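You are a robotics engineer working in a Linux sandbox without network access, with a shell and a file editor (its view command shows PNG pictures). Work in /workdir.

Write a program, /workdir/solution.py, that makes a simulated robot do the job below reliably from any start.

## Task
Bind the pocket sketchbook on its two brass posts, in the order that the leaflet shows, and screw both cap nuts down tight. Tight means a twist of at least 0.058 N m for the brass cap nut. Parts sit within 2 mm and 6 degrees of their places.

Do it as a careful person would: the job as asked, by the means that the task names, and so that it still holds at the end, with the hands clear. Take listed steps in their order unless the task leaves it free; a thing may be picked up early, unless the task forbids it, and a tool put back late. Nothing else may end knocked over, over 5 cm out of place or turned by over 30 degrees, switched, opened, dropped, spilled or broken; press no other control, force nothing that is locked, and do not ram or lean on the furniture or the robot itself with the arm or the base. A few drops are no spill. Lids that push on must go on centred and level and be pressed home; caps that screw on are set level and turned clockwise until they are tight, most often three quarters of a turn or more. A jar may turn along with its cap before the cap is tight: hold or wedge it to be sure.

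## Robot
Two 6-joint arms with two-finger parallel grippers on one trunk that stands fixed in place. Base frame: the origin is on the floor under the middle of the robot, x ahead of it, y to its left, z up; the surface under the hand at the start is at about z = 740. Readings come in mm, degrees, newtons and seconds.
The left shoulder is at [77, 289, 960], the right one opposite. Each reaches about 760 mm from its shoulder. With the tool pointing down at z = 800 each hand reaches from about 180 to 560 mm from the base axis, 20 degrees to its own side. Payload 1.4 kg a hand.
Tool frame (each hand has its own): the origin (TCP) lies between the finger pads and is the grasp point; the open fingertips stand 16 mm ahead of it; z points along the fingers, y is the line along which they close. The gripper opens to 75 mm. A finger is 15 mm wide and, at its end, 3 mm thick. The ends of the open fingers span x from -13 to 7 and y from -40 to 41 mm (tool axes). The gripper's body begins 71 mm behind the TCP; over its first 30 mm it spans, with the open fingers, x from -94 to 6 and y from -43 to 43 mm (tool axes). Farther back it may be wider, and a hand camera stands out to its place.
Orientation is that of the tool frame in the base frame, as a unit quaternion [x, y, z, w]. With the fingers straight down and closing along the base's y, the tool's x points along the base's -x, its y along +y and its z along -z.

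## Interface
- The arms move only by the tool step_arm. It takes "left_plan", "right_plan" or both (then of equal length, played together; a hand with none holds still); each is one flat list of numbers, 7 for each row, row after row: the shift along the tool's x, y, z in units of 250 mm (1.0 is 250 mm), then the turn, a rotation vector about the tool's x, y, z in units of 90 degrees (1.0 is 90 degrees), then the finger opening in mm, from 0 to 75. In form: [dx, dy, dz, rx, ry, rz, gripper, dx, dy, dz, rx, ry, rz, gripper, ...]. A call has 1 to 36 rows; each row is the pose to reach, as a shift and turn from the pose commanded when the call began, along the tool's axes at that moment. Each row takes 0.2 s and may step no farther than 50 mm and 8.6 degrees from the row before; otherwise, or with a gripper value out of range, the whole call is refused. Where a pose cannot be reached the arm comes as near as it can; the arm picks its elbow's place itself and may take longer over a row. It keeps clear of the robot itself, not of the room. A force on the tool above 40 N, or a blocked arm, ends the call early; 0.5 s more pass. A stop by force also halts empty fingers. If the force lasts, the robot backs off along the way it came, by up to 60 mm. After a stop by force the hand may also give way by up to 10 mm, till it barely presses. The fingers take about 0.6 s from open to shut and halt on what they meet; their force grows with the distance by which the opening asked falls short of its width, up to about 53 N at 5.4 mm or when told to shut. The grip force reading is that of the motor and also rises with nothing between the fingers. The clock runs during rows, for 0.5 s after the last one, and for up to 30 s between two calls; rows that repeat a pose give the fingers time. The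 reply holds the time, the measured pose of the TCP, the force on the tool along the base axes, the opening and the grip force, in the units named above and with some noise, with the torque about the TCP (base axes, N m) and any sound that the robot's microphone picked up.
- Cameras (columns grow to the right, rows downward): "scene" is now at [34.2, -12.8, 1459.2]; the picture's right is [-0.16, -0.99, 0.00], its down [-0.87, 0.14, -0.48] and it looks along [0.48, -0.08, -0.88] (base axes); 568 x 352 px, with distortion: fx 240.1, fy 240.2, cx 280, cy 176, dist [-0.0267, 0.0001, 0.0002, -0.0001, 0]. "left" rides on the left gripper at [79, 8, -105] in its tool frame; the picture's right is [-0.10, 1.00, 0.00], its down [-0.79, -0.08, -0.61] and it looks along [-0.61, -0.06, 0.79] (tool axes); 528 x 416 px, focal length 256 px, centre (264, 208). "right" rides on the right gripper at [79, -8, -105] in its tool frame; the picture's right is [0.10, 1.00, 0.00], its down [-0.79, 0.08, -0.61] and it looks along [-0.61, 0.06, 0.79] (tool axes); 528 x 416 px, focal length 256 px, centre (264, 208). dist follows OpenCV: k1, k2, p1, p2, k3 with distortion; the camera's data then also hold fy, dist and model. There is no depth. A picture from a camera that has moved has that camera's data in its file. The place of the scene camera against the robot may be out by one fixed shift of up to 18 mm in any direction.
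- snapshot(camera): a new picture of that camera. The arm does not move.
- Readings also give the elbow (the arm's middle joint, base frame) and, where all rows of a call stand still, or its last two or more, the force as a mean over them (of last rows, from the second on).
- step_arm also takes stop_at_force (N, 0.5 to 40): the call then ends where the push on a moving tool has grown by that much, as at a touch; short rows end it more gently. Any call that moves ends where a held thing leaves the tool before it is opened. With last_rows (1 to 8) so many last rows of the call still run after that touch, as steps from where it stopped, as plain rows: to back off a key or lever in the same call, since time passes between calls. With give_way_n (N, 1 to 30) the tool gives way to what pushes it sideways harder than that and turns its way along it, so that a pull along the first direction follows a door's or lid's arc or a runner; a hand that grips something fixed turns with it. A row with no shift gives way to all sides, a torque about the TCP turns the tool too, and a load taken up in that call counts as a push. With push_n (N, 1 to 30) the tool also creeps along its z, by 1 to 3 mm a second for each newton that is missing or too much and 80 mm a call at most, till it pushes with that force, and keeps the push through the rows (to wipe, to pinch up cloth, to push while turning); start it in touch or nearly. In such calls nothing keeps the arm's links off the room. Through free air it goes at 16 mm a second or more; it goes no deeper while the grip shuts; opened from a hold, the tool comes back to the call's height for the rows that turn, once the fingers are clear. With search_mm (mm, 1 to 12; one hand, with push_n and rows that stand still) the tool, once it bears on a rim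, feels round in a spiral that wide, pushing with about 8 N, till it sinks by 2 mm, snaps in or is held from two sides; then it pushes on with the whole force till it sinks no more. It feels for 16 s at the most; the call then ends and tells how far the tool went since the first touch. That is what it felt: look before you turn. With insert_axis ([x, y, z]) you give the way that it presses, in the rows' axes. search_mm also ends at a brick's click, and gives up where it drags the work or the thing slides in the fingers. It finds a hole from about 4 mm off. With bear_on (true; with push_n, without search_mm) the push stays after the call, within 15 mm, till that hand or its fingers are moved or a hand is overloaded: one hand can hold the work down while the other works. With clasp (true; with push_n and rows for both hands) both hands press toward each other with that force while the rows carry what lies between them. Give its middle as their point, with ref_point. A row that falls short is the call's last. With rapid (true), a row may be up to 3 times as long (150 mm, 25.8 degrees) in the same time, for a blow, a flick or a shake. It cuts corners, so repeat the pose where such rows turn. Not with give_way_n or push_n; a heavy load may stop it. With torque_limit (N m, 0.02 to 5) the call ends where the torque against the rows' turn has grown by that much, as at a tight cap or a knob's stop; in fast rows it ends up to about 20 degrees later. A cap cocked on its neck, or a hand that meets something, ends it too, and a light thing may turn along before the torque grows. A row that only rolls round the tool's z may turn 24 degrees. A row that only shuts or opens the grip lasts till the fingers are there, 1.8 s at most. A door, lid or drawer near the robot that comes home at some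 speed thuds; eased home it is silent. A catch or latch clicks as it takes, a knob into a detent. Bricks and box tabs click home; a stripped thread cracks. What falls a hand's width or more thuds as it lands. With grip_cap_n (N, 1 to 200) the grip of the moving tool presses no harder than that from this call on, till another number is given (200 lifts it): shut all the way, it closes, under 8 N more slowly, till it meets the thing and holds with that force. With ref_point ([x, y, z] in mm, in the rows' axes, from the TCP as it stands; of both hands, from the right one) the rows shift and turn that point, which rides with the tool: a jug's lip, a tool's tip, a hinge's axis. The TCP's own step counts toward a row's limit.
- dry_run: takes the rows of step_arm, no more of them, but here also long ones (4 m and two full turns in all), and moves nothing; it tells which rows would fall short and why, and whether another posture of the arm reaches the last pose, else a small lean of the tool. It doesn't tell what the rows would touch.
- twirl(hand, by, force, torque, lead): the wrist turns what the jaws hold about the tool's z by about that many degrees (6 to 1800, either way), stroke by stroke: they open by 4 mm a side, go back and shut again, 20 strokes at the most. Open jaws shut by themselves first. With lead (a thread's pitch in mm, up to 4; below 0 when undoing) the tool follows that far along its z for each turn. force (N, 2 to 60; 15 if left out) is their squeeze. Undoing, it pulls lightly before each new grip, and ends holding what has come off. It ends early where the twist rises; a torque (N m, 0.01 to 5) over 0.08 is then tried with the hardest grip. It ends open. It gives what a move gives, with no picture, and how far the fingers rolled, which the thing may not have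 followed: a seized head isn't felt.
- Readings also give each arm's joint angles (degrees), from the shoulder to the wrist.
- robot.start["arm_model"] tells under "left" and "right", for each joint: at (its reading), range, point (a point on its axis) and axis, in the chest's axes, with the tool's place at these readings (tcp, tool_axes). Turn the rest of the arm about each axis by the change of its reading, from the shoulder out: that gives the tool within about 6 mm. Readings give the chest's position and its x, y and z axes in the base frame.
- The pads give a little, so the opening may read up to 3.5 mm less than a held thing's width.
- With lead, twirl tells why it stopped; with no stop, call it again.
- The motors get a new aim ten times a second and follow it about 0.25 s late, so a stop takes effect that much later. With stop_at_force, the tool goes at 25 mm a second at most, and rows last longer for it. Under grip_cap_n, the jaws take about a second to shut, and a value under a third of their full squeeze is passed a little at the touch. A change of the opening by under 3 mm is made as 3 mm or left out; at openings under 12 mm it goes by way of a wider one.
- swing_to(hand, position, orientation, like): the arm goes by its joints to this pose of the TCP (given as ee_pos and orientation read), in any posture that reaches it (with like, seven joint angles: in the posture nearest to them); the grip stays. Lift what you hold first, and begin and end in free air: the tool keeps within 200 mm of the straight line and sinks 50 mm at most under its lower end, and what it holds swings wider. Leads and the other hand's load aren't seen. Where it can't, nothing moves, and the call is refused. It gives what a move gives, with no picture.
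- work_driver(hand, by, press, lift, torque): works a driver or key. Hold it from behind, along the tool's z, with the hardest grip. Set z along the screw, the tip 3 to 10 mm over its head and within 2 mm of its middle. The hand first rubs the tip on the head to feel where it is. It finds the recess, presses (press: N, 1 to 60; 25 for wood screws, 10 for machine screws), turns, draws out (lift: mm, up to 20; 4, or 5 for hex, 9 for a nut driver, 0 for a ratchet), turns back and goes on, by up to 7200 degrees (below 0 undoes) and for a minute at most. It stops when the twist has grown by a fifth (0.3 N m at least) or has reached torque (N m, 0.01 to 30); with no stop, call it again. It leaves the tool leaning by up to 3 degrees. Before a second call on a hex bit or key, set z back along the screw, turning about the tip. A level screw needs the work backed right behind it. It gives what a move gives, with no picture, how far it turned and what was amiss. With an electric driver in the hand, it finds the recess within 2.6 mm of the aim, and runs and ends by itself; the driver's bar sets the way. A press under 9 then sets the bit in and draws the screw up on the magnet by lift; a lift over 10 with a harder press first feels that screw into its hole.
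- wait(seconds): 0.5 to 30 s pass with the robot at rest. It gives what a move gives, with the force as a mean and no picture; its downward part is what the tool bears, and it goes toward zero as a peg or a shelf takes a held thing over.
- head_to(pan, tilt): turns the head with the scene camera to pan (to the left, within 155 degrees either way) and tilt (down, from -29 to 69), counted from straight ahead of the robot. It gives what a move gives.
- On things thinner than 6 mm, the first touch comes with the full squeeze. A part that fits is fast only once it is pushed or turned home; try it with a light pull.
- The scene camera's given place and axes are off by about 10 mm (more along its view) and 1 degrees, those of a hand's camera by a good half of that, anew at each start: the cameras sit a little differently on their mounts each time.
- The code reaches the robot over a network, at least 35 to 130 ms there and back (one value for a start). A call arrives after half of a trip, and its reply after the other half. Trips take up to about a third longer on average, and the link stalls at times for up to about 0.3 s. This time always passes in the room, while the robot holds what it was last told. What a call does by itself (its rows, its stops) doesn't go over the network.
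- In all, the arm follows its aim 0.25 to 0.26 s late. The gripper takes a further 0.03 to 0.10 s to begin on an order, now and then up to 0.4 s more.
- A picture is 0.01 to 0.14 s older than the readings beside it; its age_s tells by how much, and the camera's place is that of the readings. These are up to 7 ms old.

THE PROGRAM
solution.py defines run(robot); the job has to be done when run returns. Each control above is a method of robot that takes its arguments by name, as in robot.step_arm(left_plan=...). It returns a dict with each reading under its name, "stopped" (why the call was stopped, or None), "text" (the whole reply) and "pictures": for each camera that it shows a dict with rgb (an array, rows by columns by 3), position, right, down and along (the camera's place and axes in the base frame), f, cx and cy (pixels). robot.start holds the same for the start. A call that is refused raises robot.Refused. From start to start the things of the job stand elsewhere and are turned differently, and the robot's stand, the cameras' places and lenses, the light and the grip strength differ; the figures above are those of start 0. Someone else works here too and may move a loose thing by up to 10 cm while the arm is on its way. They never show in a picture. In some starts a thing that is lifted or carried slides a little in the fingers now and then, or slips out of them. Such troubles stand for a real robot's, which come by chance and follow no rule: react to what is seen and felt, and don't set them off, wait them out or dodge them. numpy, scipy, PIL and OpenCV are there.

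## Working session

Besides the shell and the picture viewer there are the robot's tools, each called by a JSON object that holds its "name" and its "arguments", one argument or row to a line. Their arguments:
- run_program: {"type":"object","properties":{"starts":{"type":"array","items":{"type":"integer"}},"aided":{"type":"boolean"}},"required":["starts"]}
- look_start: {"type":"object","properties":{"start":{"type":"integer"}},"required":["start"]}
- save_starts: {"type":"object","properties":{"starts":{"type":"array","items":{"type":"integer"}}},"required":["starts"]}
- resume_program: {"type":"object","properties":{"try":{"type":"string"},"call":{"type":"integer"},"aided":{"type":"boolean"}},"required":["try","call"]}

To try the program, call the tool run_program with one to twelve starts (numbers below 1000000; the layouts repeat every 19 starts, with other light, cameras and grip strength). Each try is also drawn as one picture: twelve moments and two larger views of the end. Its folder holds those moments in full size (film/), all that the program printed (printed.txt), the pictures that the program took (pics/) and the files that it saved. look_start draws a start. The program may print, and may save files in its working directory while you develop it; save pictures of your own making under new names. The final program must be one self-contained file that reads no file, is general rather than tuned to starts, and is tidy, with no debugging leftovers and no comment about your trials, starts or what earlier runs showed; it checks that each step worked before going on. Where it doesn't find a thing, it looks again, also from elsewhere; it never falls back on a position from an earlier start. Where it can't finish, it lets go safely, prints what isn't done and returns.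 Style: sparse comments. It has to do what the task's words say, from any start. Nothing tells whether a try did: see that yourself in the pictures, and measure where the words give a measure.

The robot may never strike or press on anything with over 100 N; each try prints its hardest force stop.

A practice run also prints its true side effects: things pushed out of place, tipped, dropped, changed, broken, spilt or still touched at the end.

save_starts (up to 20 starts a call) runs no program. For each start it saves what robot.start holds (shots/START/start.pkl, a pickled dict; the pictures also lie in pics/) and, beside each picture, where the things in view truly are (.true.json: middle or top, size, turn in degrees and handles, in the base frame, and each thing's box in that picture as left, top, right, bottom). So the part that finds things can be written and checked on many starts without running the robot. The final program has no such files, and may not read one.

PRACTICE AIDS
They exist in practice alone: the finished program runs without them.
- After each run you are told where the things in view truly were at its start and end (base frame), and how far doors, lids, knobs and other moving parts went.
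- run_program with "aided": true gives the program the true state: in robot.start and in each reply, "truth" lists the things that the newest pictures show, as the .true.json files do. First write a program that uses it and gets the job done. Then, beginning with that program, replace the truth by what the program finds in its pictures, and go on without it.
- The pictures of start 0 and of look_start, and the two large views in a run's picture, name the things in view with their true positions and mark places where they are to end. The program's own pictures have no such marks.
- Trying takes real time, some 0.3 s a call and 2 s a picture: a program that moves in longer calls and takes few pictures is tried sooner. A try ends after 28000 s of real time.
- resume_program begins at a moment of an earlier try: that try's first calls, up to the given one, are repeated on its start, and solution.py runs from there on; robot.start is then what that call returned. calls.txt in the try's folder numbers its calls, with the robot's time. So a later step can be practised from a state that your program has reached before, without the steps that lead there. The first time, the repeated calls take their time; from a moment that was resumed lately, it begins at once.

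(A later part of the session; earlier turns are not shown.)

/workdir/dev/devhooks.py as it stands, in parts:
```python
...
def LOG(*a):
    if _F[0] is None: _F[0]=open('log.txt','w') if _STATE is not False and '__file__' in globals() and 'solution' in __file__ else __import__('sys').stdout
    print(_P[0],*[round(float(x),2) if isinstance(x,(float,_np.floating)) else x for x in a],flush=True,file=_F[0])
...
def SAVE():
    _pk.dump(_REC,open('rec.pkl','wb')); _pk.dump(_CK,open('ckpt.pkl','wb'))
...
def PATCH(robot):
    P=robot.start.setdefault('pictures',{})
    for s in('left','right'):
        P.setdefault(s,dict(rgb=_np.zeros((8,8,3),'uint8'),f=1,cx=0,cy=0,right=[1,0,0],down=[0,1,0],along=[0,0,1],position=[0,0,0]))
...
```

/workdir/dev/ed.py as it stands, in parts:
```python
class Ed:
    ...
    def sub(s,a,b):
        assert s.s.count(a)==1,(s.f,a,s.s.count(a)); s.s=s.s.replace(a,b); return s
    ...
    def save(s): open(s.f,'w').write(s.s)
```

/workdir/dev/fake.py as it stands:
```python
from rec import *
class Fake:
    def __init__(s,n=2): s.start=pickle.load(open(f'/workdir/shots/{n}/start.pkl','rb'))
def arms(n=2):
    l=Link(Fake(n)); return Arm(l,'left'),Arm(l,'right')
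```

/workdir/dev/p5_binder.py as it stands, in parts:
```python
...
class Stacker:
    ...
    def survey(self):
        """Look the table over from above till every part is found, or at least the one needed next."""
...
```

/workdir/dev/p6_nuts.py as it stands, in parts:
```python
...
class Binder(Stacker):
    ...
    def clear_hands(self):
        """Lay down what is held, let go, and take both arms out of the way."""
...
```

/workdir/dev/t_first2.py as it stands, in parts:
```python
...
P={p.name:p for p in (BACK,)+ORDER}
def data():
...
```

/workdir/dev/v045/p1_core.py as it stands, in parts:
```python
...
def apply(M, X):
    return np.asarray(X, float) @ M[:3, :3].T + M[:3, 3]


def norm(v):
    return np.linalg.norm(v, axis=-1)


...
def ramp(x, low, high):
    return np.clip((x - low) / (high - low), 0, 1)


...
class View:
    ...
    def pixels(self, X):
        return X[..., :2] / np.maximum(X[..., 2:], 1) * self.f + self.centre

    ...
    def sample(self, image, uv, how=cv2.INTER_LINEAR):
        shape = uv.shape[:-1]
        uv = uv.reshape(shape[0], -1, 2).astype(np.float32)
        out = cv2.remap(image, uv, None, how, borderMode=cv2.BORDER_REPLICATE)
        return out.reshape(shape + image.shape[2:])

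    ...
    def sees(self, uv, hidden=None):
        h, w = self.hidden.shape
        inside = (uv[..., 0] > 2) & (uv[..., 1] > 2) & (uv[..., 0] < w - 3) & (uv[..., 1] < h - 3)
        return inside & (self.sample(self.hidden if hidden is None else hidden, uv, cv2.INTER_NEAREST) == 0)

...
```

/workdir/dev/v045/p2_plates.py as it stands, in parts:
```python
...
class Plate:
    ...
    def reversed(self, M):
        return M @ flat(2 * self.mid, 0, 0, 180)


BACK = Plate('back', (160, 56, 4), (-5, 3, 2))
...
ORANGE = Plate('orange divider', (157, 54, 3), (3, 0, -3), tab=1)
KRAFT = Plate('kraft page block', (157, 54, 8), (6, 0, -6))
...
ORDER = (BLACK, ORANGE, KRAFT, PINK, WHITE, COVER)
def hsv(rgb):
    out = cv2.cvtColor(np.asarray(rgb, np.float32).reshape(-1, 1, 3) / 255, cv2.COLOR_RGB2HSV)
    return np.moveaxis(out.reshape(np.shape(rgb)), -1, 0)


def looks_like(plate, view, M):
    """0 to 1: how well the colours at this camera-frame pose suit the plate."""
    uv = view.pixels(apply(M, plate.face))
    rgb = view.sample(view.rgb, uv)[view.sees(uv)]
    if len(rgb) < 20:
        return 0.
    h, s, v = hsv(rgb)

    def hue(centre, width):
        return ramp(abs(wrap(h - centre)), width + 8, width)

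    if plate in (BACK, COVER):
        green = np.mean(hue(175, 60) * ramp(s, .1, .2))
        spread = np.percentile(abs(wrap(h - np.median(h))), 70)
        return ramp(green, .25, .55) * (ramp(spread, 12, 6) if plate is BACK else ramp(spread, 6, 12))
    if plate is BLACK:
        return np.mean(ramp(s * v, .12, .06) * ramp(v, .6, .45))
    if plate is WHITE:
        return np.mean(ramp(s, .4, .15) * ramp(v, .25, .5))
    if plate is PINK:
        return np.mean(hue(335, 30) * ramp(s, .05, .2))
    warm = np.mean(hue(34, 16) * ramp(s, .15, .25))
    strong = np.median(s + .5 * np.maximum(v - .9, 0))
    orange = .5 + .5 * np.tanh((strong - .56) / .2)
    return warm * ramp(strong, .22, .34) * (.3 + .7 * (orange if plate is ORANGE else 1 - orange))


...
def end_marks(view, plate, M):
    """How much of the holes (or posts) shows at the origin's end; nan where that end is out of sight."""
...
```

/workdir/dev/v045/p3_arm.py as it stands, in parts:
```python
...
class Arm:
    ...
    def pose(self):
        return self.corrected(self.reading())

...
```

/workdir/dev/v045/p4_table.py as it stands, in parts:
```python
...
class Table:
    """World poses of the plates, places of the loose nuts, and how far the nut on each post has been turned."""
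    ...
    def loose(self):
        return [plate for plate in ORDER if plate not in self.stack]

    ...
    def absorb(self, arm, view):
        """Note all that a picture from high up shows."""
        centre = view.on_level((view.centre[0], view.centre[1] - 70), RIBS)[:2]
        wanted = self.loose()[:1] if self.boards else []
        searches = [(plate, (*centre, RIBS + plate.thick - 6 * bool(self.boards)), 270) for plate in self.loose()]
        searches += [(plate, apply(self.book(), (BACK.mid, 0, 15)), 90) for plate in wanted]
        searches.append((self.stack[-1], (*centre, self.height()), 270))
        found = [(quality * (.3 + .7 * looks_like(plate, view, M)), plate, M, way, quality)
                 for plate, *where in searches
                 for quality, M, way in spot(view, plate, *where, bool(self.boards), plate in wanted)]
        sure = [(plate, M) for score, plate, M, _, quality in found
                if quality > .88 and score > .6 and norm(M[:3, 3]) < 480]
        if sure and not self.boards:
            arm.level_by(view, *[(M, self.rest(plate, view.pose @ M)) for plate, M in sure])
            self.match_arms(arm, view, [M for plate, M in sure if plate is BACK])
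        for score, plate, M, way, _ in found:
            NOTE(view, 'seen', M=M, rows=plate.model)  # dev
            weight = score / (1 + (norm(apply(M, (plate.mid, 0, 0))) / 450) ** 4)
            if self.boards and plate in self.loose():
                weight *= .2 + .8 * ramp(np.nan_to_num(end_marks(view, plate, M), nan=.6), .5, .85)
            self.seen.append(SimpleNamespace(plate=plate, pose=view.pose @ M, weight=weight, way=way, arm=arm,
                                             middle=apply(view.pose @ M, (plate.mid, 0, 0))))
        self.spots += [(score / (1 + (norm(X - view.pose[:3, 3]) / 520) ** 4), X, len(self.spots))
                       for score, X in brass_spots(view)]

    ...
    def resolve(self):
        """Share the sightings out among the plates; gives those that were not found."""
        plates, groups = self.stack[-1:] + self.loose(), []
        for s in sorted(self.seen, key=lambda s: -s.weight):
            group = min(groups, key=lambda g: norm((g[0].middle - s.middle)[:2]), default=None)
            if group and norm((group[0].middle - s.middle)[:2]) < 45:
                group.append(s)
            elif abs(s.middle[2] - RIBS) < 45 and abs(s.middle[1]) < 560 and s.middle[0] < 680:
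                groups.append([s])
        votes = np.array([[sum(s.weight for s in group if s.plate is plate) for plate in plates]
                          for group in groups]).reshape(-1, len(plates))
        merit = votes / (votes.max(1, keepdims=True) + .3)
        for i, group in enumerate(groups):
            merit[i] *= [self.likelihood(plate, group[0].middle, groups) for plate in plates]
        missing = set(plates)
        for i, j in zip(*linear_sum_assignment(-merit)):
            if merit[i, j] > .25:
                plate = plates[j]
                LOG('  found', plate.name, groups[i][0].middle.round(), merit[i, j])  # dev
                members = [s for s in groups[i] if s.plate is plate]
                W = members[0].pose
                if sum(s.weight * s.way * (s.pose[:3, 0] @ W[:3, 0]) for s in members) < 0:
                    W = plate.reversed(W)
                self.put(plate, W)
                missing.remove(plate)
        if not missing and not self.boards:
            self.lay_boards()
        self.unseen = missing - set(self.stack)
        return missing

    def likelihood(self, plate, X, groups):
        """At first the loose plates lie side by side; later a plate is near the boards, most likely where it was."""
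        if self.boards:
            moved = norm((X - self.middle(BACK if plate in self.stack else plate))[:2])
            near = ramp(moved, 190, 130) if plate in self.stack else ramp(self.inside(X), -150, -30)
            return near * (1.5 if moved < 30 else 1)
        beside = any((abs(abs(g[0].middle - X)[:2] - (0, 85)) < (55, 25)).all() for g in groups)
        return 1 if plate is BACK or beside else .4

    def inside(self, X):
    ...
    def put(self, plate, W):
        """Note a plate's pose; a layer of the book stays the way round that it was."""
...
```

```bash
cd /workdir; sed -n 175,503p dev/p5_binder.py
```

```text
        if abs(width - plate.width) > 4:
            raise Trouble(f'the fingers missed the {plate.name}')
        arm.load, arm.held = plate, inv(arm.pose() @ arm.eye) @ W
        arm.go(arm.reachable(shift(z=25 if single else 12) @ arm.pose()), 8, 8)
        if single:
            self.check_load(arm, arm.look(), 10)
        return True

    @staticmethod
    def let_go(arm, opening=75.):
        arm.fingers(opening)
        arm.load = None
        arm.go(arm.reachable(arm.pose() @ shift(z=-45)), 10, 8)

    def set_down(self, arm, W):
        """Lay the load flat at this pose."""
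        plate = arm.load
        G = arm.eye @ arm.held
        if plate is BACK and len(self.table.stack) > 1 and norm((arm.pose() @ G - W)[:2, 3]) < 200:
            arm.go(shift(z=14) @ W @ inv(G), 12)
        else:
            self.travel(arm, arm.reachable(shift(z=25) @ W @ inv(G)))
        if plate is not BACK or len(self.table.stack) == 1:
            self.check_load(arm, arm.look())
        G = arm.eye @ arm.held
        arm.move(shift(z=max(0, self.tips_below(arm) - 1.5)) @ W @ inv(G), 5)
        self.let_go(arm)
        self.table.places[plate] = W

    @staticmethod
    def tips_below(arm):
        """How far the fingertips reach under the load."""
        return -apply(inv(arm.eye @ arm.held), FINGER[[0, 4]])[:, 2].min() - arm.load.thick

    # Grips and places

    def blockage(self, plate, xs):
        """How far the things beside a plate stand above its lower edges, at these places along it."""
        relief = grown(self.table.relief(plate)[0], 4)
        beside, edge = (apply(self.table.places[plate], [[(x + dx, side * y, -plate.thick) for dx in (-8, 8)
                                                          for side in (-1, 1)] for x in xs]) for y in (40, 27))
        return np.clip((under(relief, beside) - edge[..., 2]).max(1), 0, 8)

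    def grips(self, plate, xs, yaws, leans):
        """The workable grips on a plate where it lies: (cost, arm, tool pose in the plate's frame)."""
        W = self.table.places[plate]
        below = 3.5 if W[2, 3] - plate.thick > RIBS - 2 else 1.
        if self.table.lies_on_another(plate):
            below = (3 - plate.thick) / 2
        out = []
        for x, blocked in zip(xs, self.blockage(plate, xs)):
            for yaw in yaws:
                for lean in leans:
                    G = grasp(plate, x, yaw, lean, below)
                    for arm in self.arms:
                        room = arm.access(W @ G)
                        if room > 2:
                            out.append((blocked + 3 * ramp(room, 12, 2) + abs(lean - 6) / 8 + self.whim(), arm, G))
        return sorted(out, key=lambda g: g[0])

    def threading_room(self, arm, W, G):
        return min(arm.room(W @ G), arm.room(self.table.book() @ shift(z=POST_TOP + 12 - self.table.height()) @ G))

    def free_places(self, plate):
        """Level poses with flat, empty ground under the plate and the fingers."""
        relief, known = self.table.relief(plate)
        high, low = grown(relief, 12), -grown(-relief, 4)
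        ground = np.array([(x, y, 0) for x in np.linspace(-80, 90, 15) for y in np.linspace(-36, 36, 7)])
        middles = np.array([(x, y, 0) for x in range(220, 600, 15) for y in range(-480, 481, 15)], float)
        middles = middles[under(known, middles) > 0]
        out = []
        for yaw in range(-180, 180, 10):
            points = middles[:, None] + ground @ rot((0, 0, yaw)).T
            z = under(high, points).max(1)
            free = (z <= BOARD) & (z == under(low, points).min(1)) & under(known, points).all(1)
            out += [flat(x, y, floor + plate.thick, yaw) @ shift(-plate.mid)
                    for (x, y, _), floor in zip(middles[free], z[free])]
        return out

    def relocate(self, plate, badness, gain=0.):
        """Lay a plate down in the best place that one grip allows; gives False if none is better by this much."""
        bare = plate is not BACK or len(self.table.stack) == 1
        balance = 50 if plate is BACK and bare else plate.mid
        grips = self.grips(plate, GRIP_PLACES, (0, 180), range(-26, 31, 8) if bare else (-4, 6, 16))
        grips = [(cost + abs(G[0, 3] - balance) / 20, arm, G) for cost, arm, G in grips]
        grips = sorted(grips, key=lambda g: g[0])[:40]
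        limit, best = badness(self.table.places[plate]) - gain, (np.inf,)
        for bad, W in sorted(((badness(W), W) for W in self.free_places(plate)), key=lambda p: p[0]):
            for cost, arm, G in grips:
                if bad >= limit or bad + cost >= best[0]:
                    break
                if arm.access(W @ G) > 5:
                    best = bad + cost, arm, G, W
        if len(best) == 1:
            return False
        _, arm, G, W = best
        LOG('relocate', plate.name, best[0], arm.side, G[0, 3], twist(G @ DOWN)[3:], 'to', W[:3, 3], yaw_of(W))  # dev
        if self.pick(arm, plate, G):
            self.set_down(arm, W)
            self.see(arm, plate, 16)
        return True

    @staticmethod
    def book_badness(W):
        miss = twist(inv(BOOK_PLACE) @ W)
        return norm(miss[:2]) / 10 + abs(miss[5]) / 3

    def turning_badness(self, W):
        """How ill a plate at this pose can be taken from the side of its holes."""
        room = max(arm.room(W @ hand_pose(30, 0, 8, 0, 12)) for arm in self.arms)
        return max(0, 22 - room) / 2 + norm(W[:2, 3] - (380, 0)) / 400

    # Threading

    def look_at_book(self, arm):
        """A picture, and its mask of all that hides the book."""
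        view = arm.look()
        hidden = view.hidden.copy()
        if arm.load:
            self.check_load(arm, view)
            view.cover(hidden, apply(arm.held, arm.load.box), 2)
        return view, hidden

    def hide_nuts(self, view, M, hidden):
        hidden = hidden.copy()
        for side in self.table.turns:
            view.cover(hidden, apply(M, self.table.nut(side) + NUT_SHAPE), 3)
        return hidden

    def fit_book(self, arm, view, hidden, guess, radius, tilt):
        """Fit the top of the stack and its posts or nuts near a world pose: (quality, camera-frame pose)."""
        table = self.table
        top = table.stack[-1]
        outline = top.outline[top.outline[:, 0] < (100 if self.other(arm).holding_down else 200)]
        guess = inv(view.pose) @ guess
        nearest = np.clip(inv(guess)[0, 3], -HOLE_IN, outline[:, 0].max())
        marks = np.vstack([outline[abs(outline[:, 0] - nearest) < 80][::2], table.heads(guess), table.end_edges(guess)])
        weight = .3 if table.turns else .4 * ramp(POST_TOP - table.height(), 0, 20)
        tries = []
        for yaw in (0, -4, 4, -8, 8):
            poses = [guess @ shift(nearest, 0, z) @ turn(z=yaw) @ shift(-nearest) for z in (-6, -3, 0, 3, 6)]
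            M = view.align(poses, marks, radius, hidden)
            rows = outline[view.sees(view.trace(M, outline)[0], self.hide_nuts(view, M, 0 * hidden))]
            M, found = view.fit(M, lambda N: np.vstack([rows, table.heads(N)]), 4, (4, 4, 4, tilt, tilt, 3),
                                hidden=hidden, plain=3)
            edges, tips = np.split(found, [len(rows)])
            tries.append(((1 - weight) * share(edges) + weight * share(tips if np.isfinite(tips).any() else edges), M))
            tries[-1] += (np.vstack([rows, table.heads(M)]), found, share(edges), share(tips))  # dev
            if tries[-1][0] > (.88 if radius > 10 else .8):
                break
        _t = max(tries, key=lambda t: t[0]); NOTE(view, 'book', M=_t[1], rows=_t[2], found=_t[3])  # dev
        LOG('book', _t[0], _t[4], _t[5], len(tries), twist(inv(guess) @ _t[1])); tries = [t[:2] for t in tries]  # dev
        return max(tries, key=lambda t: t[0])

    def find_book(self, arm, view, hidden, radius, tilt=.25):
        """Measure the book; gives the pose of its top as this arm has to take it."""
        table, top = self.table, self.table.stack[-1]
        fits = [self.fit_book(arm, view, hidden, table.book(), radius, tilt)]
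        if fits[0][0] < .72:
            fits.append(self.fit_book(arm, view, hidden, table.book(), 60, tilt))
        if max(f[0] for f in fits) < .72:
            view.hidden = hidden
            for _, W in candidates(view, top, apply(table.book(), (top.mid, 0, 0)), 130)[:2]:
                W = W if W[:3, 0] @ table.book()[:3, 0] > 0 else top.reversed(W)
                fits.append(self.fit_book(arm, view, hidden, W, 14, tilt))
        quality, M = max(fits, key=lambda f: f[0])
        if quality < .65:
            raise Trouble('the book is not where it was')
        if quality > .75:
            arm.level_by(view, (M, table.height()))
        return table.put(top, view.pose @ M)

    def lowerings(self, arm, place, aside, nudges):
        """Bring the load over the post tips, to this place in the book's frame, and down on them, again and again.
        Yields the load's height over the tips, and the tool's pose as a function of that height."""
        table, load = self.table, arm.load
        top, height = table.stack[-1], POST_TOP - table.height()
        book, seat, nudge, drift = table.book(), np.eye(4), 0, np.zeros(2)

        def goal(gap):
            return book @ place @ shift(nudge - drift[0], -drift[1], height + gap + load.thick)

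        def over(gap, x=0):
            return goal(gap) @ shift(x) @ inv(arm.eye @ arm.held)

        def track():
            nonlocal book
            view, hidden = self.look_at_book(arm)
            M = inv(view.pose) @ book @ seat
            hidden = hide_posts(view, M, height, self.hide_nuts(view, M, hidden))
            spread = (1.2, 1.5, .5, .15, .15, .5)
            fits = [view.fit(M, top.outline, 4, spread, hidden=hidden, plain=3)]
            if share(fits[0][1]) < .92:
                fits += [view.fit(M @ shift(*d), top.outline, 4, spread, hidden=hidden, plain=3)
                         for d in ((0, -2.5), (0, 2.5), (-1.5, -2), (1.5, -2), (-1.5, 2), (1.5, 2))]
            M = max(fits, key=lambda f: np.nansum(f[1]) - 2 * np.sum(f[1] == 0))[0]
            found = next(f[1] for f in fits if f[0] is M)  # dev
            NOTE(view, 'top', M=M, rows=top.outline, found=found)  # dev
            _d = twist(inv(book @ seat) @ view.pose @ M)[[0, 1, 2, 5]]  # dev
            book = view.pose @ M @ inv(seat)
            LOG('track', share(found), int(np.isfinite(found).sum()), _d, 'E', twist(inv(goal(0)) @ view.pose @ arm.held), arm.read('wrist_force'))  # dev
            return twist(inv(goal(0)) @ view.pose @ arm.held)

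        tilt = 1.5 if height > 25 else .25
        self.travel(arm, arm.reachable(over(45, aside / 2)))
        book = self.find_book(arm, *self.look_at_book(arm), 30, tilt)
        for nudge in nudges:
            arm.stroke(over(8 if aside else 15, aside))
            view, hidden = self.look_at_book(arm)
            book = self.find_book(arm, view, hidden, 8, tilt)
            M = inv(view.pose) @ book
            hidden = self.hide_nuts(view, M, hidden)
            behind = hide_posts(view, M, height, hidden.copy())
            T = view.fit(M, top.outline, 2.5, (1, 1, .2, .1, .1, 1), hidden=behind, plain=3)[0]
            P = view.fit(T, posts(height), 2.5, (.4, .4, .05, .05, .05, 1.2), hidden=hidden, plain=3)[0]
            seat = untwist(np.clip(twist(inv(P) @ T), -PLAY, PLAY))
            book = view.pose @ T @ inv(seat)
            for k in range(6):
                arm.stroke(over(4.5))
                miss = track()
                centred = norm(miss[:2]) + .3 * abs(miss[5]) < (1.2 if k else .5)
                if centred and abs(miss[2] - 4.5) < 2 and norm(miss[3:5]) < 1.5:
                    break
            arm.plunge(over(4.5), 10.5)
            miss = track()
            table.put(top, book)
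            yield miss[2], over
            drift += (np.clip(miss[:2], -1.2, 1.2) - drift) / 2
            arm.stroke(over(8))
        raise Trouble(f'the {load.name} does not go on')

    def thread(self, arm):
        """Lower the held plate over both posts, swaying it past the ledge under their threads, and let it go."""
        table, plate = self.table, arm.load
        over = next(over for gap, over in self.lowerings(arm, np.eye(4), 15, (0, 0, 0, .7, -.7, 0, 0)) if gap < -2.5)
        rest = max(self.tips_below(arm), 0) + 3 - (POST_TOP - table.height())
        deep = max(rest, -THREAD - 5)
        for _ in range(4 if deep < -THREAD - 2 else 0):
            arm.follow([over(gap, x) for gap, x in zip(np.linspace(-5, deep, len(SWAY)), SWAY)], 0.)
            LOG('sway', plate.name, deep, (arm.pose() - over(deep))[:3, 3], arm.read('wrist_force'))  # dev
            if (arm.pose() - over(deep))[2, 3] < 2:
                arm.move(over(min(rest + 3, deep)), 3)
                break
        LOG('release', self.tips_below(arm), rest, (arm.pose() - over(rest))[:3, 3], arm.read('wrist_force'))  # dev
        table.places[plate] = table.book() @ shift(z=plate.thick)
        self.let_go(arm)
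        W = self.see(arm, plate, 16)
        if table.over_posts(W):
            self.seat(arm, plate, W)

    def seat(self, arm, plate, W):
        """Add a plate that lies over the posts to the stack, rubbing it down if it hangs; tells whether it is down."""
        table = self.table
        ledge = POST_TOP - THREAD - table.height()
        for rubs in range(4):
            rise = W[2, 3] - plate.thick - table.height()
            LOG('seat', plate.name, rubs, rise, twist(W @ inv(levelled(W)))[3:])  # dev
            if rise < -5.5:
                raise Trouble(f'the top of the book is not the {plate.name}')
            if rise < np.clip(ledge / 2, 2, 7) and (rubs or ledge > 8):
                table.stack.append(plate)
                table.unseen.clear()
                del table.places[plate]
                table.put(plate, W)
                return True
            if rubs == 3 or rise > ledge + 5:
                return False
            self.rub(arm, levelled(W) @ shift(10), np.c_[1.5 * SWAY, 0 * SWAY, np.linspace(2, -5, len(SWAY))])
            W = self.see(arm, plate, 16)

    def rub(self, arm, W, moves):
        """Set the shut fingers on the origin of a level frame, take them through these shifts, and come back."""
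        lookout = arm.pose()
        lean = max((4, 12, 19, 26), key=lambda a: min(arm.room(W @ hand_pose(0, 0, 16, 0, a)), 15) - a / 10)
        touch = hand_pose(0, 0, tip_drop(lean), 0, lean)
        arm.fingers(0.)
        self.travel(arm, W @ shift(z=6) @ touch, 3)
        arm.follow([W @ shift(*move) @ touch for move in moves], 0.)
        LOG('rub', lean, (arm.pose() - W @ shift(*moves[-1]) @ touch)[:3, 3], arm.read('wrist_force'))  # dev
        self.travel(arm, lookout)
        arm.fingers(75.)

    def slide(self, plate):
        """Drag a plate that cannot be gripped toward even, open ground."""
        table = self.table
        X = table.middle(plate)
        arm = min(self.arms, key=lambda arm: norm(X - arm.base))
        arm.grip = 75.
        self.travel(arm, arm.reachable(hand_pose(*X, arm.azimuth(X), 12) @ shift(z=-75)))
        W = self.see(arm, plate, 24)
        touch = flat(*apply(W, (plate.mid, 0, 0)), arm.azimuth(X))
        relief, known = table.relief(plate)
        underside = apply(W, plate.face - plate.thick * UP)
        around = apply(W, plate.face * (1, 2.3, 1))

        def badness(move):
            d = touch[:3, :3] @ move
            wall = max(np.max(under(relief, underside + t * d) - underside[:, 2]) for t in (.3, .6, 1))
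            ground = under(relief, around + d)
            room = arm.room(shift(*d) @ touch @ hand_pose(0, 0, 16, 0, 19))
            return (np.mean(ground - ground.min()) + np.clip(wall - 2, 0, 6) + norm(d) / 40 + self.whim() / 2
                    + 20 * np.mean(under(known, underside + d) == 0) + 10 * ramp(room, 6, 0))

        move = min((r * rot((0, 0, a))[:, 0] for a in range(0, 360, 20) for r in (25, 45, 70)), key=badness)
        end = apply(touch, move)
        sink = np.clip(touch[2, 3] - plate.thick - under(relief, end), 0, 10)
        LOG('slide', plate.name, arm.side, touch[:3, 3], tilt_of(W), 'by', touch[:3, :3] @ move, sink, badness(move))  # dev
        press, drag = np.linspace(2 * UP, -7 * UP, 5), move * (1 + TRAIL / norm(move)) - sink * UP
        self.rub(arm, touch, np.vstack([press, press[-1] + np.linspace(0, drag, int(norm(drag) / 4))]))
        table.places[plate] = shift(*end - touch[:3, 3] - sink * UP) @ W
        self.see(arm, plate, 24)

    def stack_next(self):
        """One step toward the next layer."""
        plate = self.table.loose()[0]
        if self.book_badness(self.table.places[BACK]) > 6 and self.relocate(BACK, self.book_badness, 3):
            return
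        W, blocked = self.table.places[plate], self.blockage(plate, GRIP_PLACES)
        grips = [g for g in self.grips(plate, (30,), (0,), (12, 19, 26)) if self.threading_room(g[1], W, g[2]) > 4]
        hemmed_in = blocked.min() > 5 or tilt_of(W) > 28
        LOG('next', plate.name, blocked, tilt_of(W), len(grips), self.table.lies_on_another(plate))  # dev
        if hemmed_in != (self.whim() > (2 if hemmed_in else 4)):
            self.slide(plate)
        elif grips and blocked[0] < blocked.min() + 5:
            _, arm, G = grips[0]
            if self.pick(arm, plate, G):
                self.thread(arm)
        elif not self.relocate(plate, self.turning_badness, -3):
            self.slide(plate)
```

```bash
cd /workdir/dev; cat > /tmp/q.py <<'EOF'
import sys; sys.path.insert(0,'/workdir/dev')
from t_first2 import *
out=[]
for n,S,tr in data():
    v=np.zeros((2,2)); 
    for s in S:
        if s['view']<8 and s['name'] in (ORANGE.name,KRAFT.name) and s['is'] in (ORANGE.name,KRAFT.name):
            v[int(s['is']==KRAFT.name),int(s['name']==KRAFT.name)]+=s['weight']
    m=v/(v.max(1,keepdims=True)+.3)
    out.append((m[0,0]+m[1,1]-m[0,1]-m[1,0],n,v.round(2).tolist()))
for o in sorted(out)[:14]: print('%.2f'%o[0],*o[1:])
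for n,S,tr in data():
    if n in [o[1] for o in sorted(out)[:3]]:
        print('==',n)
        for s in S:
            if s['name'] in (ORANGE.name,KRAFT.name) and s['is']: print('  ',s['view'],s['name'][:5],s['middle'].round(),'w %.2f marks %.2f like %.2f dist %d'%(s['weight'],s['marks'],s['like'],s['dist']),str(s['is'])[:5], 'q %.2f'%(s['weight']*(1+(s['dist']/450)**4)/(.3+.7*s['like'])))
EOF
python3 /tmp/q.py; sed -n 385,439p p6_nuts.py
```

```text
0.04 63 [[1.53, 1.18], [1.06, 0.86]]
0.35 89 [[1.18, 1.15], [0.73, 1.26]]
0.36 6 [[2.28, 1.76], [0.44, 0.58]]
0.40 84 [[2.03, 1.29], [0.44, 0.51]]
0.44 76 [[1.51, 1.55], [0.66, 1.49]]
0.45 9 [[1.11, 0.82], [0.38, 0.6]]
0.47 108 [[1.75, 1.31], [0.71, 1.06]]
0.55 26 [[2.32, 1.46], [0.9, 1.24]]
0.56 80 [[2.67, 1.51], [0.88, 1.11]]
0.56 107 [[0.94, 0.56], [0.27, 0.46]]
0.57 104 [[1.33, 0.85], [0.38, 0.64]]
0.61 99 [[2.1, 1.77], [0.78, 1.73]]
0.61 14 [[2.59, 1.59], [0.8, 1.21]]
0.62 96 [[1.62, 0.97], [0.99, 1.49]]
== 6
   0 orang [504. 295. 762.] w 0.44 marks 1.00 like 0.72 dist 422 orang q 0.98
   0 orang [524. 295. 761.] w 0.32 marks 0.20 like 0.72 dist 437 orang q 0.76
   0 kraft [504. 295. 761.] w 0.35 marks 1.00 like 0.58 dist 422 orang q 0.88
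   0 kraft [512. 295. 762.] w 0.32 marks 0.00 like 0.58 dist 428 orang q 0.83
   1 orang [506. 293. 760.] w 0.54 marks 1.00 like 0.68 dist 367 orang q 1.00
   1 orang [508. 377. 764.] w 0.44 marks 1.00 like 0.52 dist 370 kraft q 0.97
   1 kraft [508. 377. 764.] w 0.58 marks 1.00 like 0.78 dist 370 kraft q 1.00
   1 kraft [506. 293. 760.] w 0.46 marks 1.00 like 0.62 dist 366 orang q 0.92
   2 orang [500. 277. 758.] w 0.41 marks 0.90 like 0.69 dist 427 orang q 0.96
   2 orang [461. 255. 788.] w 0.30 marks 0.33 like 0.57 dist 374 orang q 0.64
   2 kraft [500. 278. 758.] w 0.35 marks 0.90 like 0.61 dist 428 orang q 0.89
   3 orang [499. 278. 757.] w 0.25 marks 1.00 like 0.70 dist 475 orang q 0.72
   3 kraft [498. 279. 757.] w 0.27 marks nan like 0.61 dist 475 orang q 0.84
== 63
   0 orang [502. 297. 762.] w 0.47 marks 0.83 like 0.83 dist 426 orang q 0.97
   0 orang [501. 380. 768.] w 0.35 marks 1.00 like 0.61 dist 424 kraft q 0.85
   0 kraft [500. 380. 768.] w 0.36 marks 1.00 like 0.69 dist 423 kraft q 0.82
   0 kraft [502. 297. 762.] w 0.34 marks 0.87 like 0.47 dist 426 orang q 0.97
   1 orang [505. 294. 760.] w 0.60 marks 0.57 like 0.85 dist 374 orang q 1.00
   1 orang [507. 378. 763.] w 0.47 marks 1.00 like 0.65 dist 381 kraft q 0.94
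   1 kraft [507. 378. 763.] w 0.50 marks 1.00 like 0.65 dist 381 kraft q 1.00
   1 kraft [505. 294. 760.] w 0.38 marks 0.53 like 0.45 dist 374 orang q 0.91
   2 orang [499. 277. 756.] w 0.45 marks 0.77 like 0.84 dist 442 orang q 0.98
   2 kraft [499. 277. 756.] w 0.29 marks 0.77 like 0.46 dist 442 orang q 0.89
   2 kraft [525. 276. 757.] w 0.18 marks 0.17 like 0.45 dist 457 orang q 0.60
   3 orang [501. 368. 754.] w 0.25 marks 0.00 like 0.69 dist 535 kraft q 0.96
== 89
   0 orang [524. 295. 757.] w 0.37 marks 1.00 like 0.61 dist 438 orang q 0.97
   0 orang [508. 379. 760.] w 0.31 marks 1.00 like 0.48 dist 427 kraft q 0.89
   0 kraft [500. 377. 761.] w 0.47 marks 0.57 like 0.82 dist 420 kraft q 0.95
   0 kraft [524. 296. 758.] w 0.36 marks 1.00 like 0.69 dist 437 orang q 0.87
   1 orang [526. 296. 757.] w 0.47 marks 1.00 like 0.61 dist 383 orang q 0.99
   1 orang [510. 379. 762.] w 0.42 marks 1.00 like 0.46 dist 375 kraft q 1.00
   1 kraft [501. 378. 764.] w 0.57 marks 0.63 like 0.84 dist 367 kraft q 0.93
   1 kraft [526. 296. 758.] w 0.46 marks 1.00 like 0.69 dist 382 orang q 0.90
   2 orang [525. 302. 758.] w 0.33 marks 1.00 like 0.59 dist 458 orang q 0.97
   2 kraft [526. 302. 757.] w 0.33 marks 1.00 like 0.70 dist 459 orang q 0.87
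   3 kraft [506. 387. 757.] w 0.21 marks 1.00 like 0.85 dist 536 kraft q 0.72
            if arm.holds():
                arm.move(shift(z=TABLE + 16 - arm.pose()[2, 3]) @ arm.pose(), 5, stop_at_force=6)

    def clear_hands(self):
        """Lay down what is held, let go, and take both arms out of the way."""
        for arm in sorted(self.arms, key=lambda arm: arm.holding_down):
            if arm.holds():
                self.lay_aside(arm)
            elif arm.load is BACK:
                self.table.put(BACK, arm.pose() @ arm.eye @ arm.held)
            arm.load, arm.holding_down = None, False
            if arm.grip == 0:
                self.let_go(arm, min(arm.read('opening') + 14, 75.))
            self.park(arm)

    def progress(self):
        return len(self.table.stack) + len(self.table.turns) + len(self.table.tight)

    def missing(self):
        table = self.table
        return [f'the {plate.name} is not on the posts' for plate in table.loose()] + (
            [f'{2 - len(table.tight)} of the 2 nuts not tight'] if len(table.tight) < 2 else [])

    def work(self):
        """Go on step by step, with a new look at everything after each trouble, till done or stuck."""
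        lost, best = True, 0
        if RESTORE(self, (BACK, NUT) + ORDER): lost = False  # dev
        while self.missing() and self.idle_steps < PATIENCE:
            try:
                if lost:
                    self.clear_hands()
                    self.survey()
                    lost = False
                CKPT(self)  # dev
                if QUICK == 'miss' and not self.table.bare() or QUICK == 'stack' and not self.table.loose() or self.link.now['time'] > (1700 if QUICK else 2800): break  # dev
                self.next_step()
            except (Trouble, self.link.robot.Refused, ValueError, cv2.error) as trouble:
                print(f'Taking a new look, as {trouble}.')
                LOG('TROUBLE', trouble); TRACE()  # dev
                lost = True
            except Exception: SAVE(); raise  # dev
            self.idle_steps = 0 if self.progress() > best else self.idle_steps + 1
            best = max(best, self.progress())


def run(robot):
    PATCH(robot)  # dev
    binder = Binder(robot)
    binder.work()
    SAVE()  # dev
    try:
        binder.clear_hands()
    except (Trouble, robot.Refused) as trouble:
        print(f'The hands could not be cleared: {trouble}.')
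    print('Not done: ' + '; '.join(binder.missing()) + '.' if binder.missing() else 'The sketchbook is bound.')
```

```bash
cd /workdir/dev; cat ed.py; cat > /tmp/e.py <<'EOF'
import sys; sys.path.insert(0,'/workdir/dev')
from ed import Ed
e=Ed('p2_plates.py')
e.sub('''def looks_like(plate, view, M):
    """0 to 1: how well the colours at this camera-frame pose suit the plate."""
    uv = view.pixels(apply(M, plate.face))
    rgb = view.sample(view.rgb, uv)[view.sees(uv)]
    if len(rgb) < 20:
''','''def face_colours(plate, view, M):
    uv = view.pixels(apply(M, plate.face))
    return view.sample(view.rgb, uv)[view.sees(uv)]


def vividness(rgb):
    _, s, v = hsv(rgb)
    return np.median(s + .5 * np.maximum(v - .9, 0))


def looks_like(plate, view, M):
    """0 to 1: how well the colours at this camera-frame pose suit the plate."""
    rgb = face_colours(plate, view, M)
    if len(rgb) < 20:
''')
e.sub('''    strong = np.median(s + .5 * np.maximum(v - .9, 0))
''','''    strong = vividness(rgb)
''')
e.save()
e=Ed('p4_table.py')
e.sub('''            weight = score / (1 + (norm(apply(M, (plate.mid, 0, 0))) / 450) ** 4)
            if self.boards and plate in self.loose():
                weight *= .2 + .8 * ramp(np.nan_to_num(end_marks(view, plate, M), nan=.6), .5, .85)
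            self.seen.append(SimpleNamespace(plate=plate, pose=view.pose @ M, weight=weight, way=way, arm=arm,
                                             middle=apply(view.pose @ M, (plate.mid, 0, 0))))
''','''            holes = ramp(np.nan_to_num(end_marks(view, plate, M), nan=.6), .5, .85)
            weight = score / (1 + (norm(apply(M, (plate.mid, 0, 0))) / 450) ** 4)
            if self.boards and plate in self.loose():
                weight *= .2 + .8 * holes
            self.seen.append(SimpleNamespace(plate=plate, pose=view.pose @ M, weight=weight, way=way, arm=arm,
                                             middle=apply(view.pose @ M, (plate.mid, 0, 0)), holes=holes,
                                             vividness=vividness(face_colours(plate, view, M))))
''')
e.sub('''            merit[i] *= [self.likelihood(plate, group[0].middle, groups) for plate in plates]
        missing = set(plates)
        for i, j in zip(*linear_sum_assignment(-merit)):
            if merit[i, j] > .25:
                plate = plates[j]
                LOG('  found', plate.name, groups[i][0].middle.round(), merit[i, j])  # dev
                members = [s for s in groups[i] if s.plate is plate]
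                W = members[0].pose
                if sum(s.weight * s.way * (s.pose[:3, 0] @ W[:3, 0]) for s in members) < 0:
                    W = plate.reversed(W)
                self.put(plate, W)
                missing.remove(plate)
''','''            merit[i] *= [self.likelihood(plate, group, groups) for plate in plates]
        found = {plates[j]: groups[i] for i, j in zip(*linear_sum_assignment(-merit)) if merit[i, j] > .25}
        if not self.boards and KRAFT in found and ORANGE in found:
            found[KRAFT], found[ORANGE] = sorted((found[KRAFT], found[ORANGE]),
                                                 key=lambda group: np.median([s.vividness for s in group]))
        for plate, group in found.items():
            LOG('  found', plate.name, group[0].middle.round(), merit[[g is group for g in groups].index(True), plates.index(plate)], np.median([s.vividness for s in group]))  # dev
            members = [s for s in group if s.plate is plate] or group
            W = members[0].pose
            if sum(s.weight * s.way * (s.pose[:3, 0] @ W[:3, 0]) for s in members) < 0:
                W = plate.reversed(W)
            self.put(plate, W)
        missing = set(plates) - set(found)
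''')
e.sub('''    def likelihood(self, plate, X, groups):
        """At first the loose plates lie side by side; later a plate is near the boards, most likely where it was."""
        if self.boards:
''','''    def likelihood(self, plate, group, groups):
        """At first the loose plates lie side by side; later a plate is near the boards, most likely where it was."""
        X = group[0].middle
        if self.boards:
''')
e.sub('''        beside = any((abs(abs(g[0].middle - X)[:2] - (0, 85)) < (55, 25)).all() for g in groups)
        return 1 if plate is BACK or beside else .4
''','''        beside = [s for g in groups if (abs(abs(g[0].middle - X)[:2] - (0, 85)) < (45, 20)).all() for s in g]
        own, neighbours = (.4 + .6 * max((s.holes for s in g), default=0) for g in (group, beside))
        return 1 if plate is BACK else own * neighbours
''')
e.save()
e=Ed('t_first.py')
e.sub("view=k,","view=k,holes=s.holes,vividness=s.vividness,")
e.save()
EOF
python3 /tmp/e.py; time python3 t_first.py | cut -c1-200
```

```text
class Ed:
    def __init__(s,f): s.f='/workdir/dev/'+f; s.s=open(s.f).read()
    def sub(s,a,b):
        assert s.s.count(a)==1,(s.f,a,s.s.count(a)); s.s=s.s.replace(a,b); return s
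    def between(s,a,b,new):
        assert s.s.count(a)==1,(s.f,a,s.s.count(a))
        i=s.s.index(a); j=s.s.index(b,i) if b else len(s.s); s.s=s.s[:i]+new+s.s[j:]; return s
    def save(s): open(s.f,'w').write(s.s)
Still running in the background as job /tmp/bash_jobs.1000/41221c0d1cb4 (pid 13357).
```

```bash
cd /workdir/dev; cat /tmp/bash_jobs.1000/41221c0d1cb4/stderr | tail -5; cat > t_first5.py <<'EOF'
from t_first2 import *
D=list(data())
def trial(S,drop=(),upto=8):
    T=Table()
    T.seen=[SimpleNamespace(plate=P[s['name']],arm=None,**{k:s[k] for k in ('pose','weight','way','middle','holes','vividness')}) for s in S if s['view'] not in drop and s['view']<upto]
    return T,T.resolve()
def judge(T,missing,tr):
    return [p.name[:5] for p in (BACK,)+ORDER if p not in missing and not (abs((T.middle(p)-tr[p.name])[:2])<(35,50)).all()]
g=[]
for n,S,tr in D:
    o,k=([s['vividness'] for s in S if s['is']==p.name and s['name'] in (ORANGE.name,KRAFT.name)] for p in (ORANGE,KRAFT))
    if o and k: g.append((np.median(o)-np.median(k),min(o)-max(k),n,np.median(o),np.median(k)))
print(np.round(sorted(g)[:8],2))
for mode in ('all','more','loo','two'):
    nb=nm=nt=0; ex=[]; mi=[]
    for n,S,tr in D:
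        Vs=sorted({s['view'] for s in S if s['view']<8})
        for dr in {'all':[()],'more':[()],'loo':[(v,) for v in Vs],'two':[(u,v) for u in Vs for v in Vs if u<v]}[mode]:
            T,m=trial(S,dr,99 if mode=='more' else 8); b=judge(T,m,tr); nt+=1; nb+=bool(b) and not m; nm+=bool(m)
            if b and not m: ex.append((n,dr,b))
            if m: mi.append((n,[p.name[:5] for p in m]))
    print(mode,nt,'wrong',nb,'missing',nm,ex[:12],mi if mode in('all','more') else '')
EOF
python3 t_first5.py
```

```text
real	10m48.533s
user	21m5.667s
sys	0m2.121s
[[  0.09   0.09  84.     0.61   0.52]
 [  0.1    0.07  89.     0.53   0.44]
 [  0.11   0.1    6.     0.58   0.48]
 [  0.12   0.03 108.     0.54   0.42]
 [  0.12   0.09  63.     0.68   0.56]
 [  0.13   0.12  52.     0.59   0.46]
 [  0.13   0.12  76.     0.52   0.38]
 [  0.14   0.13  32.     0.73   0.58]]
all 75 wrong 0 missing 4 [] [(12, ['black']), (31, ['paint']), (92, ['black']), (107, ['black'])]
more 75 wrong 0 missing 4 [] [(12, ['black']), (31, ['paint']), (92, ['black']), (107, ['black'])]
loo 597 wrong 1 missing 69 [(50, (3,), ['back'])] 
two 2079 wrong 5 missing 456 [(3, (0, 1), ['kraft']), (50, (0, 3), ['back']), (50, (2, 3), ['back']), (102, (6, 7), ['black']), (106, (5, 6), ['white'])] 
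```

```bash
cd /workdir/dev; cat x_survey.py; cat build.py
```

```text
def run(robot):
    link=Link(robot); arms=[Arm(link,s) for s in('left','right')]
    try:
        for a in arms:
            a.go(hand_pose(230,a.sign*400,930))
        for a in arms:
            a.go(hand_pose(270,a.sign*320,950)); a.calibrate()
            for x,y,z,lean in((270,320,950,0),(350,300,950,16),(330,40,930,16),(260,60,950,0)):
                a.go(hand_pose(x,a.sign*y,z,0,lean),within=8)
                a.look()
            a.go(hand_pose(230,a.sign*400,930))
    finally: SAVE()
import sys,re,glob
final='final' in sys.argv
extra=[a for a in sys.argv[1:] if a.endswith('.py')]
out=[]
for f in sorted(glob.glob('/workdir/dev/p[0-9]_*.py'))+extra:
    L=[l for l in open(f).read().split('\n') if not re.match(r'from p\d_\w+ import',l) and not (final and l.rstrip().endswith('# dev'))]
    out.append('\n'.join(L).strip('\n'))
s='\n\n\n'.join(out)+'\n'
if not final: s=open('/workdir/dev/devhooks.py').read()+s.replace("        reply = getattr(self.robot, name)(**args)\n","        self.n = getattr(self,'n',0)+1\n        reply = getattr(self.robot, name)(**args)\n")
for a in sys.argv[1:]:
    if '@' in a:
        import pickle,base64
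        r,c=a.split('@'); s=s.replace('_STATE=None','_STATE=%r'%base64.b64encode(pickle.load(open(f'/workdir/runs/{r}/ckpt.pkl','rb'))[int(c)]))
if 'quick' in sys.argv: s=s.replace('_b.QUICK=False','_b.QUICK=True')
if 'stack' in sys.argv: s=s.replace('_b.QUICK=False','_b.QUICK="stack"')
if 'miss' in sys.argv: s=s.replace('_b.QUICK=False','_b.QUICK="miss"')
compile(s,'solution.py','exec')
open('/workdir/solution.py','w').write(s); print(len(s.split('\n')),'lines')
```

```bash
cd /workdir/dev; cat > x_survey2.py <<'EOF'
def run(robot):
    PATCH(robot)
    b=Binder(robot)
    try:
        b.clear_hands(); b.survey()
    except Trouble as t: print('TROUBLE',t)
    print('t',b.link.now['time'],*['%s %d,%d'%(p.name[:3],*b.table.middle(p)[:2]) for p in b.table.places],sep='; ')
    SAVE()
EOF
cd ..; python3 dev/build.py dev/x_survey2.py
```

```text
2092 lines
```

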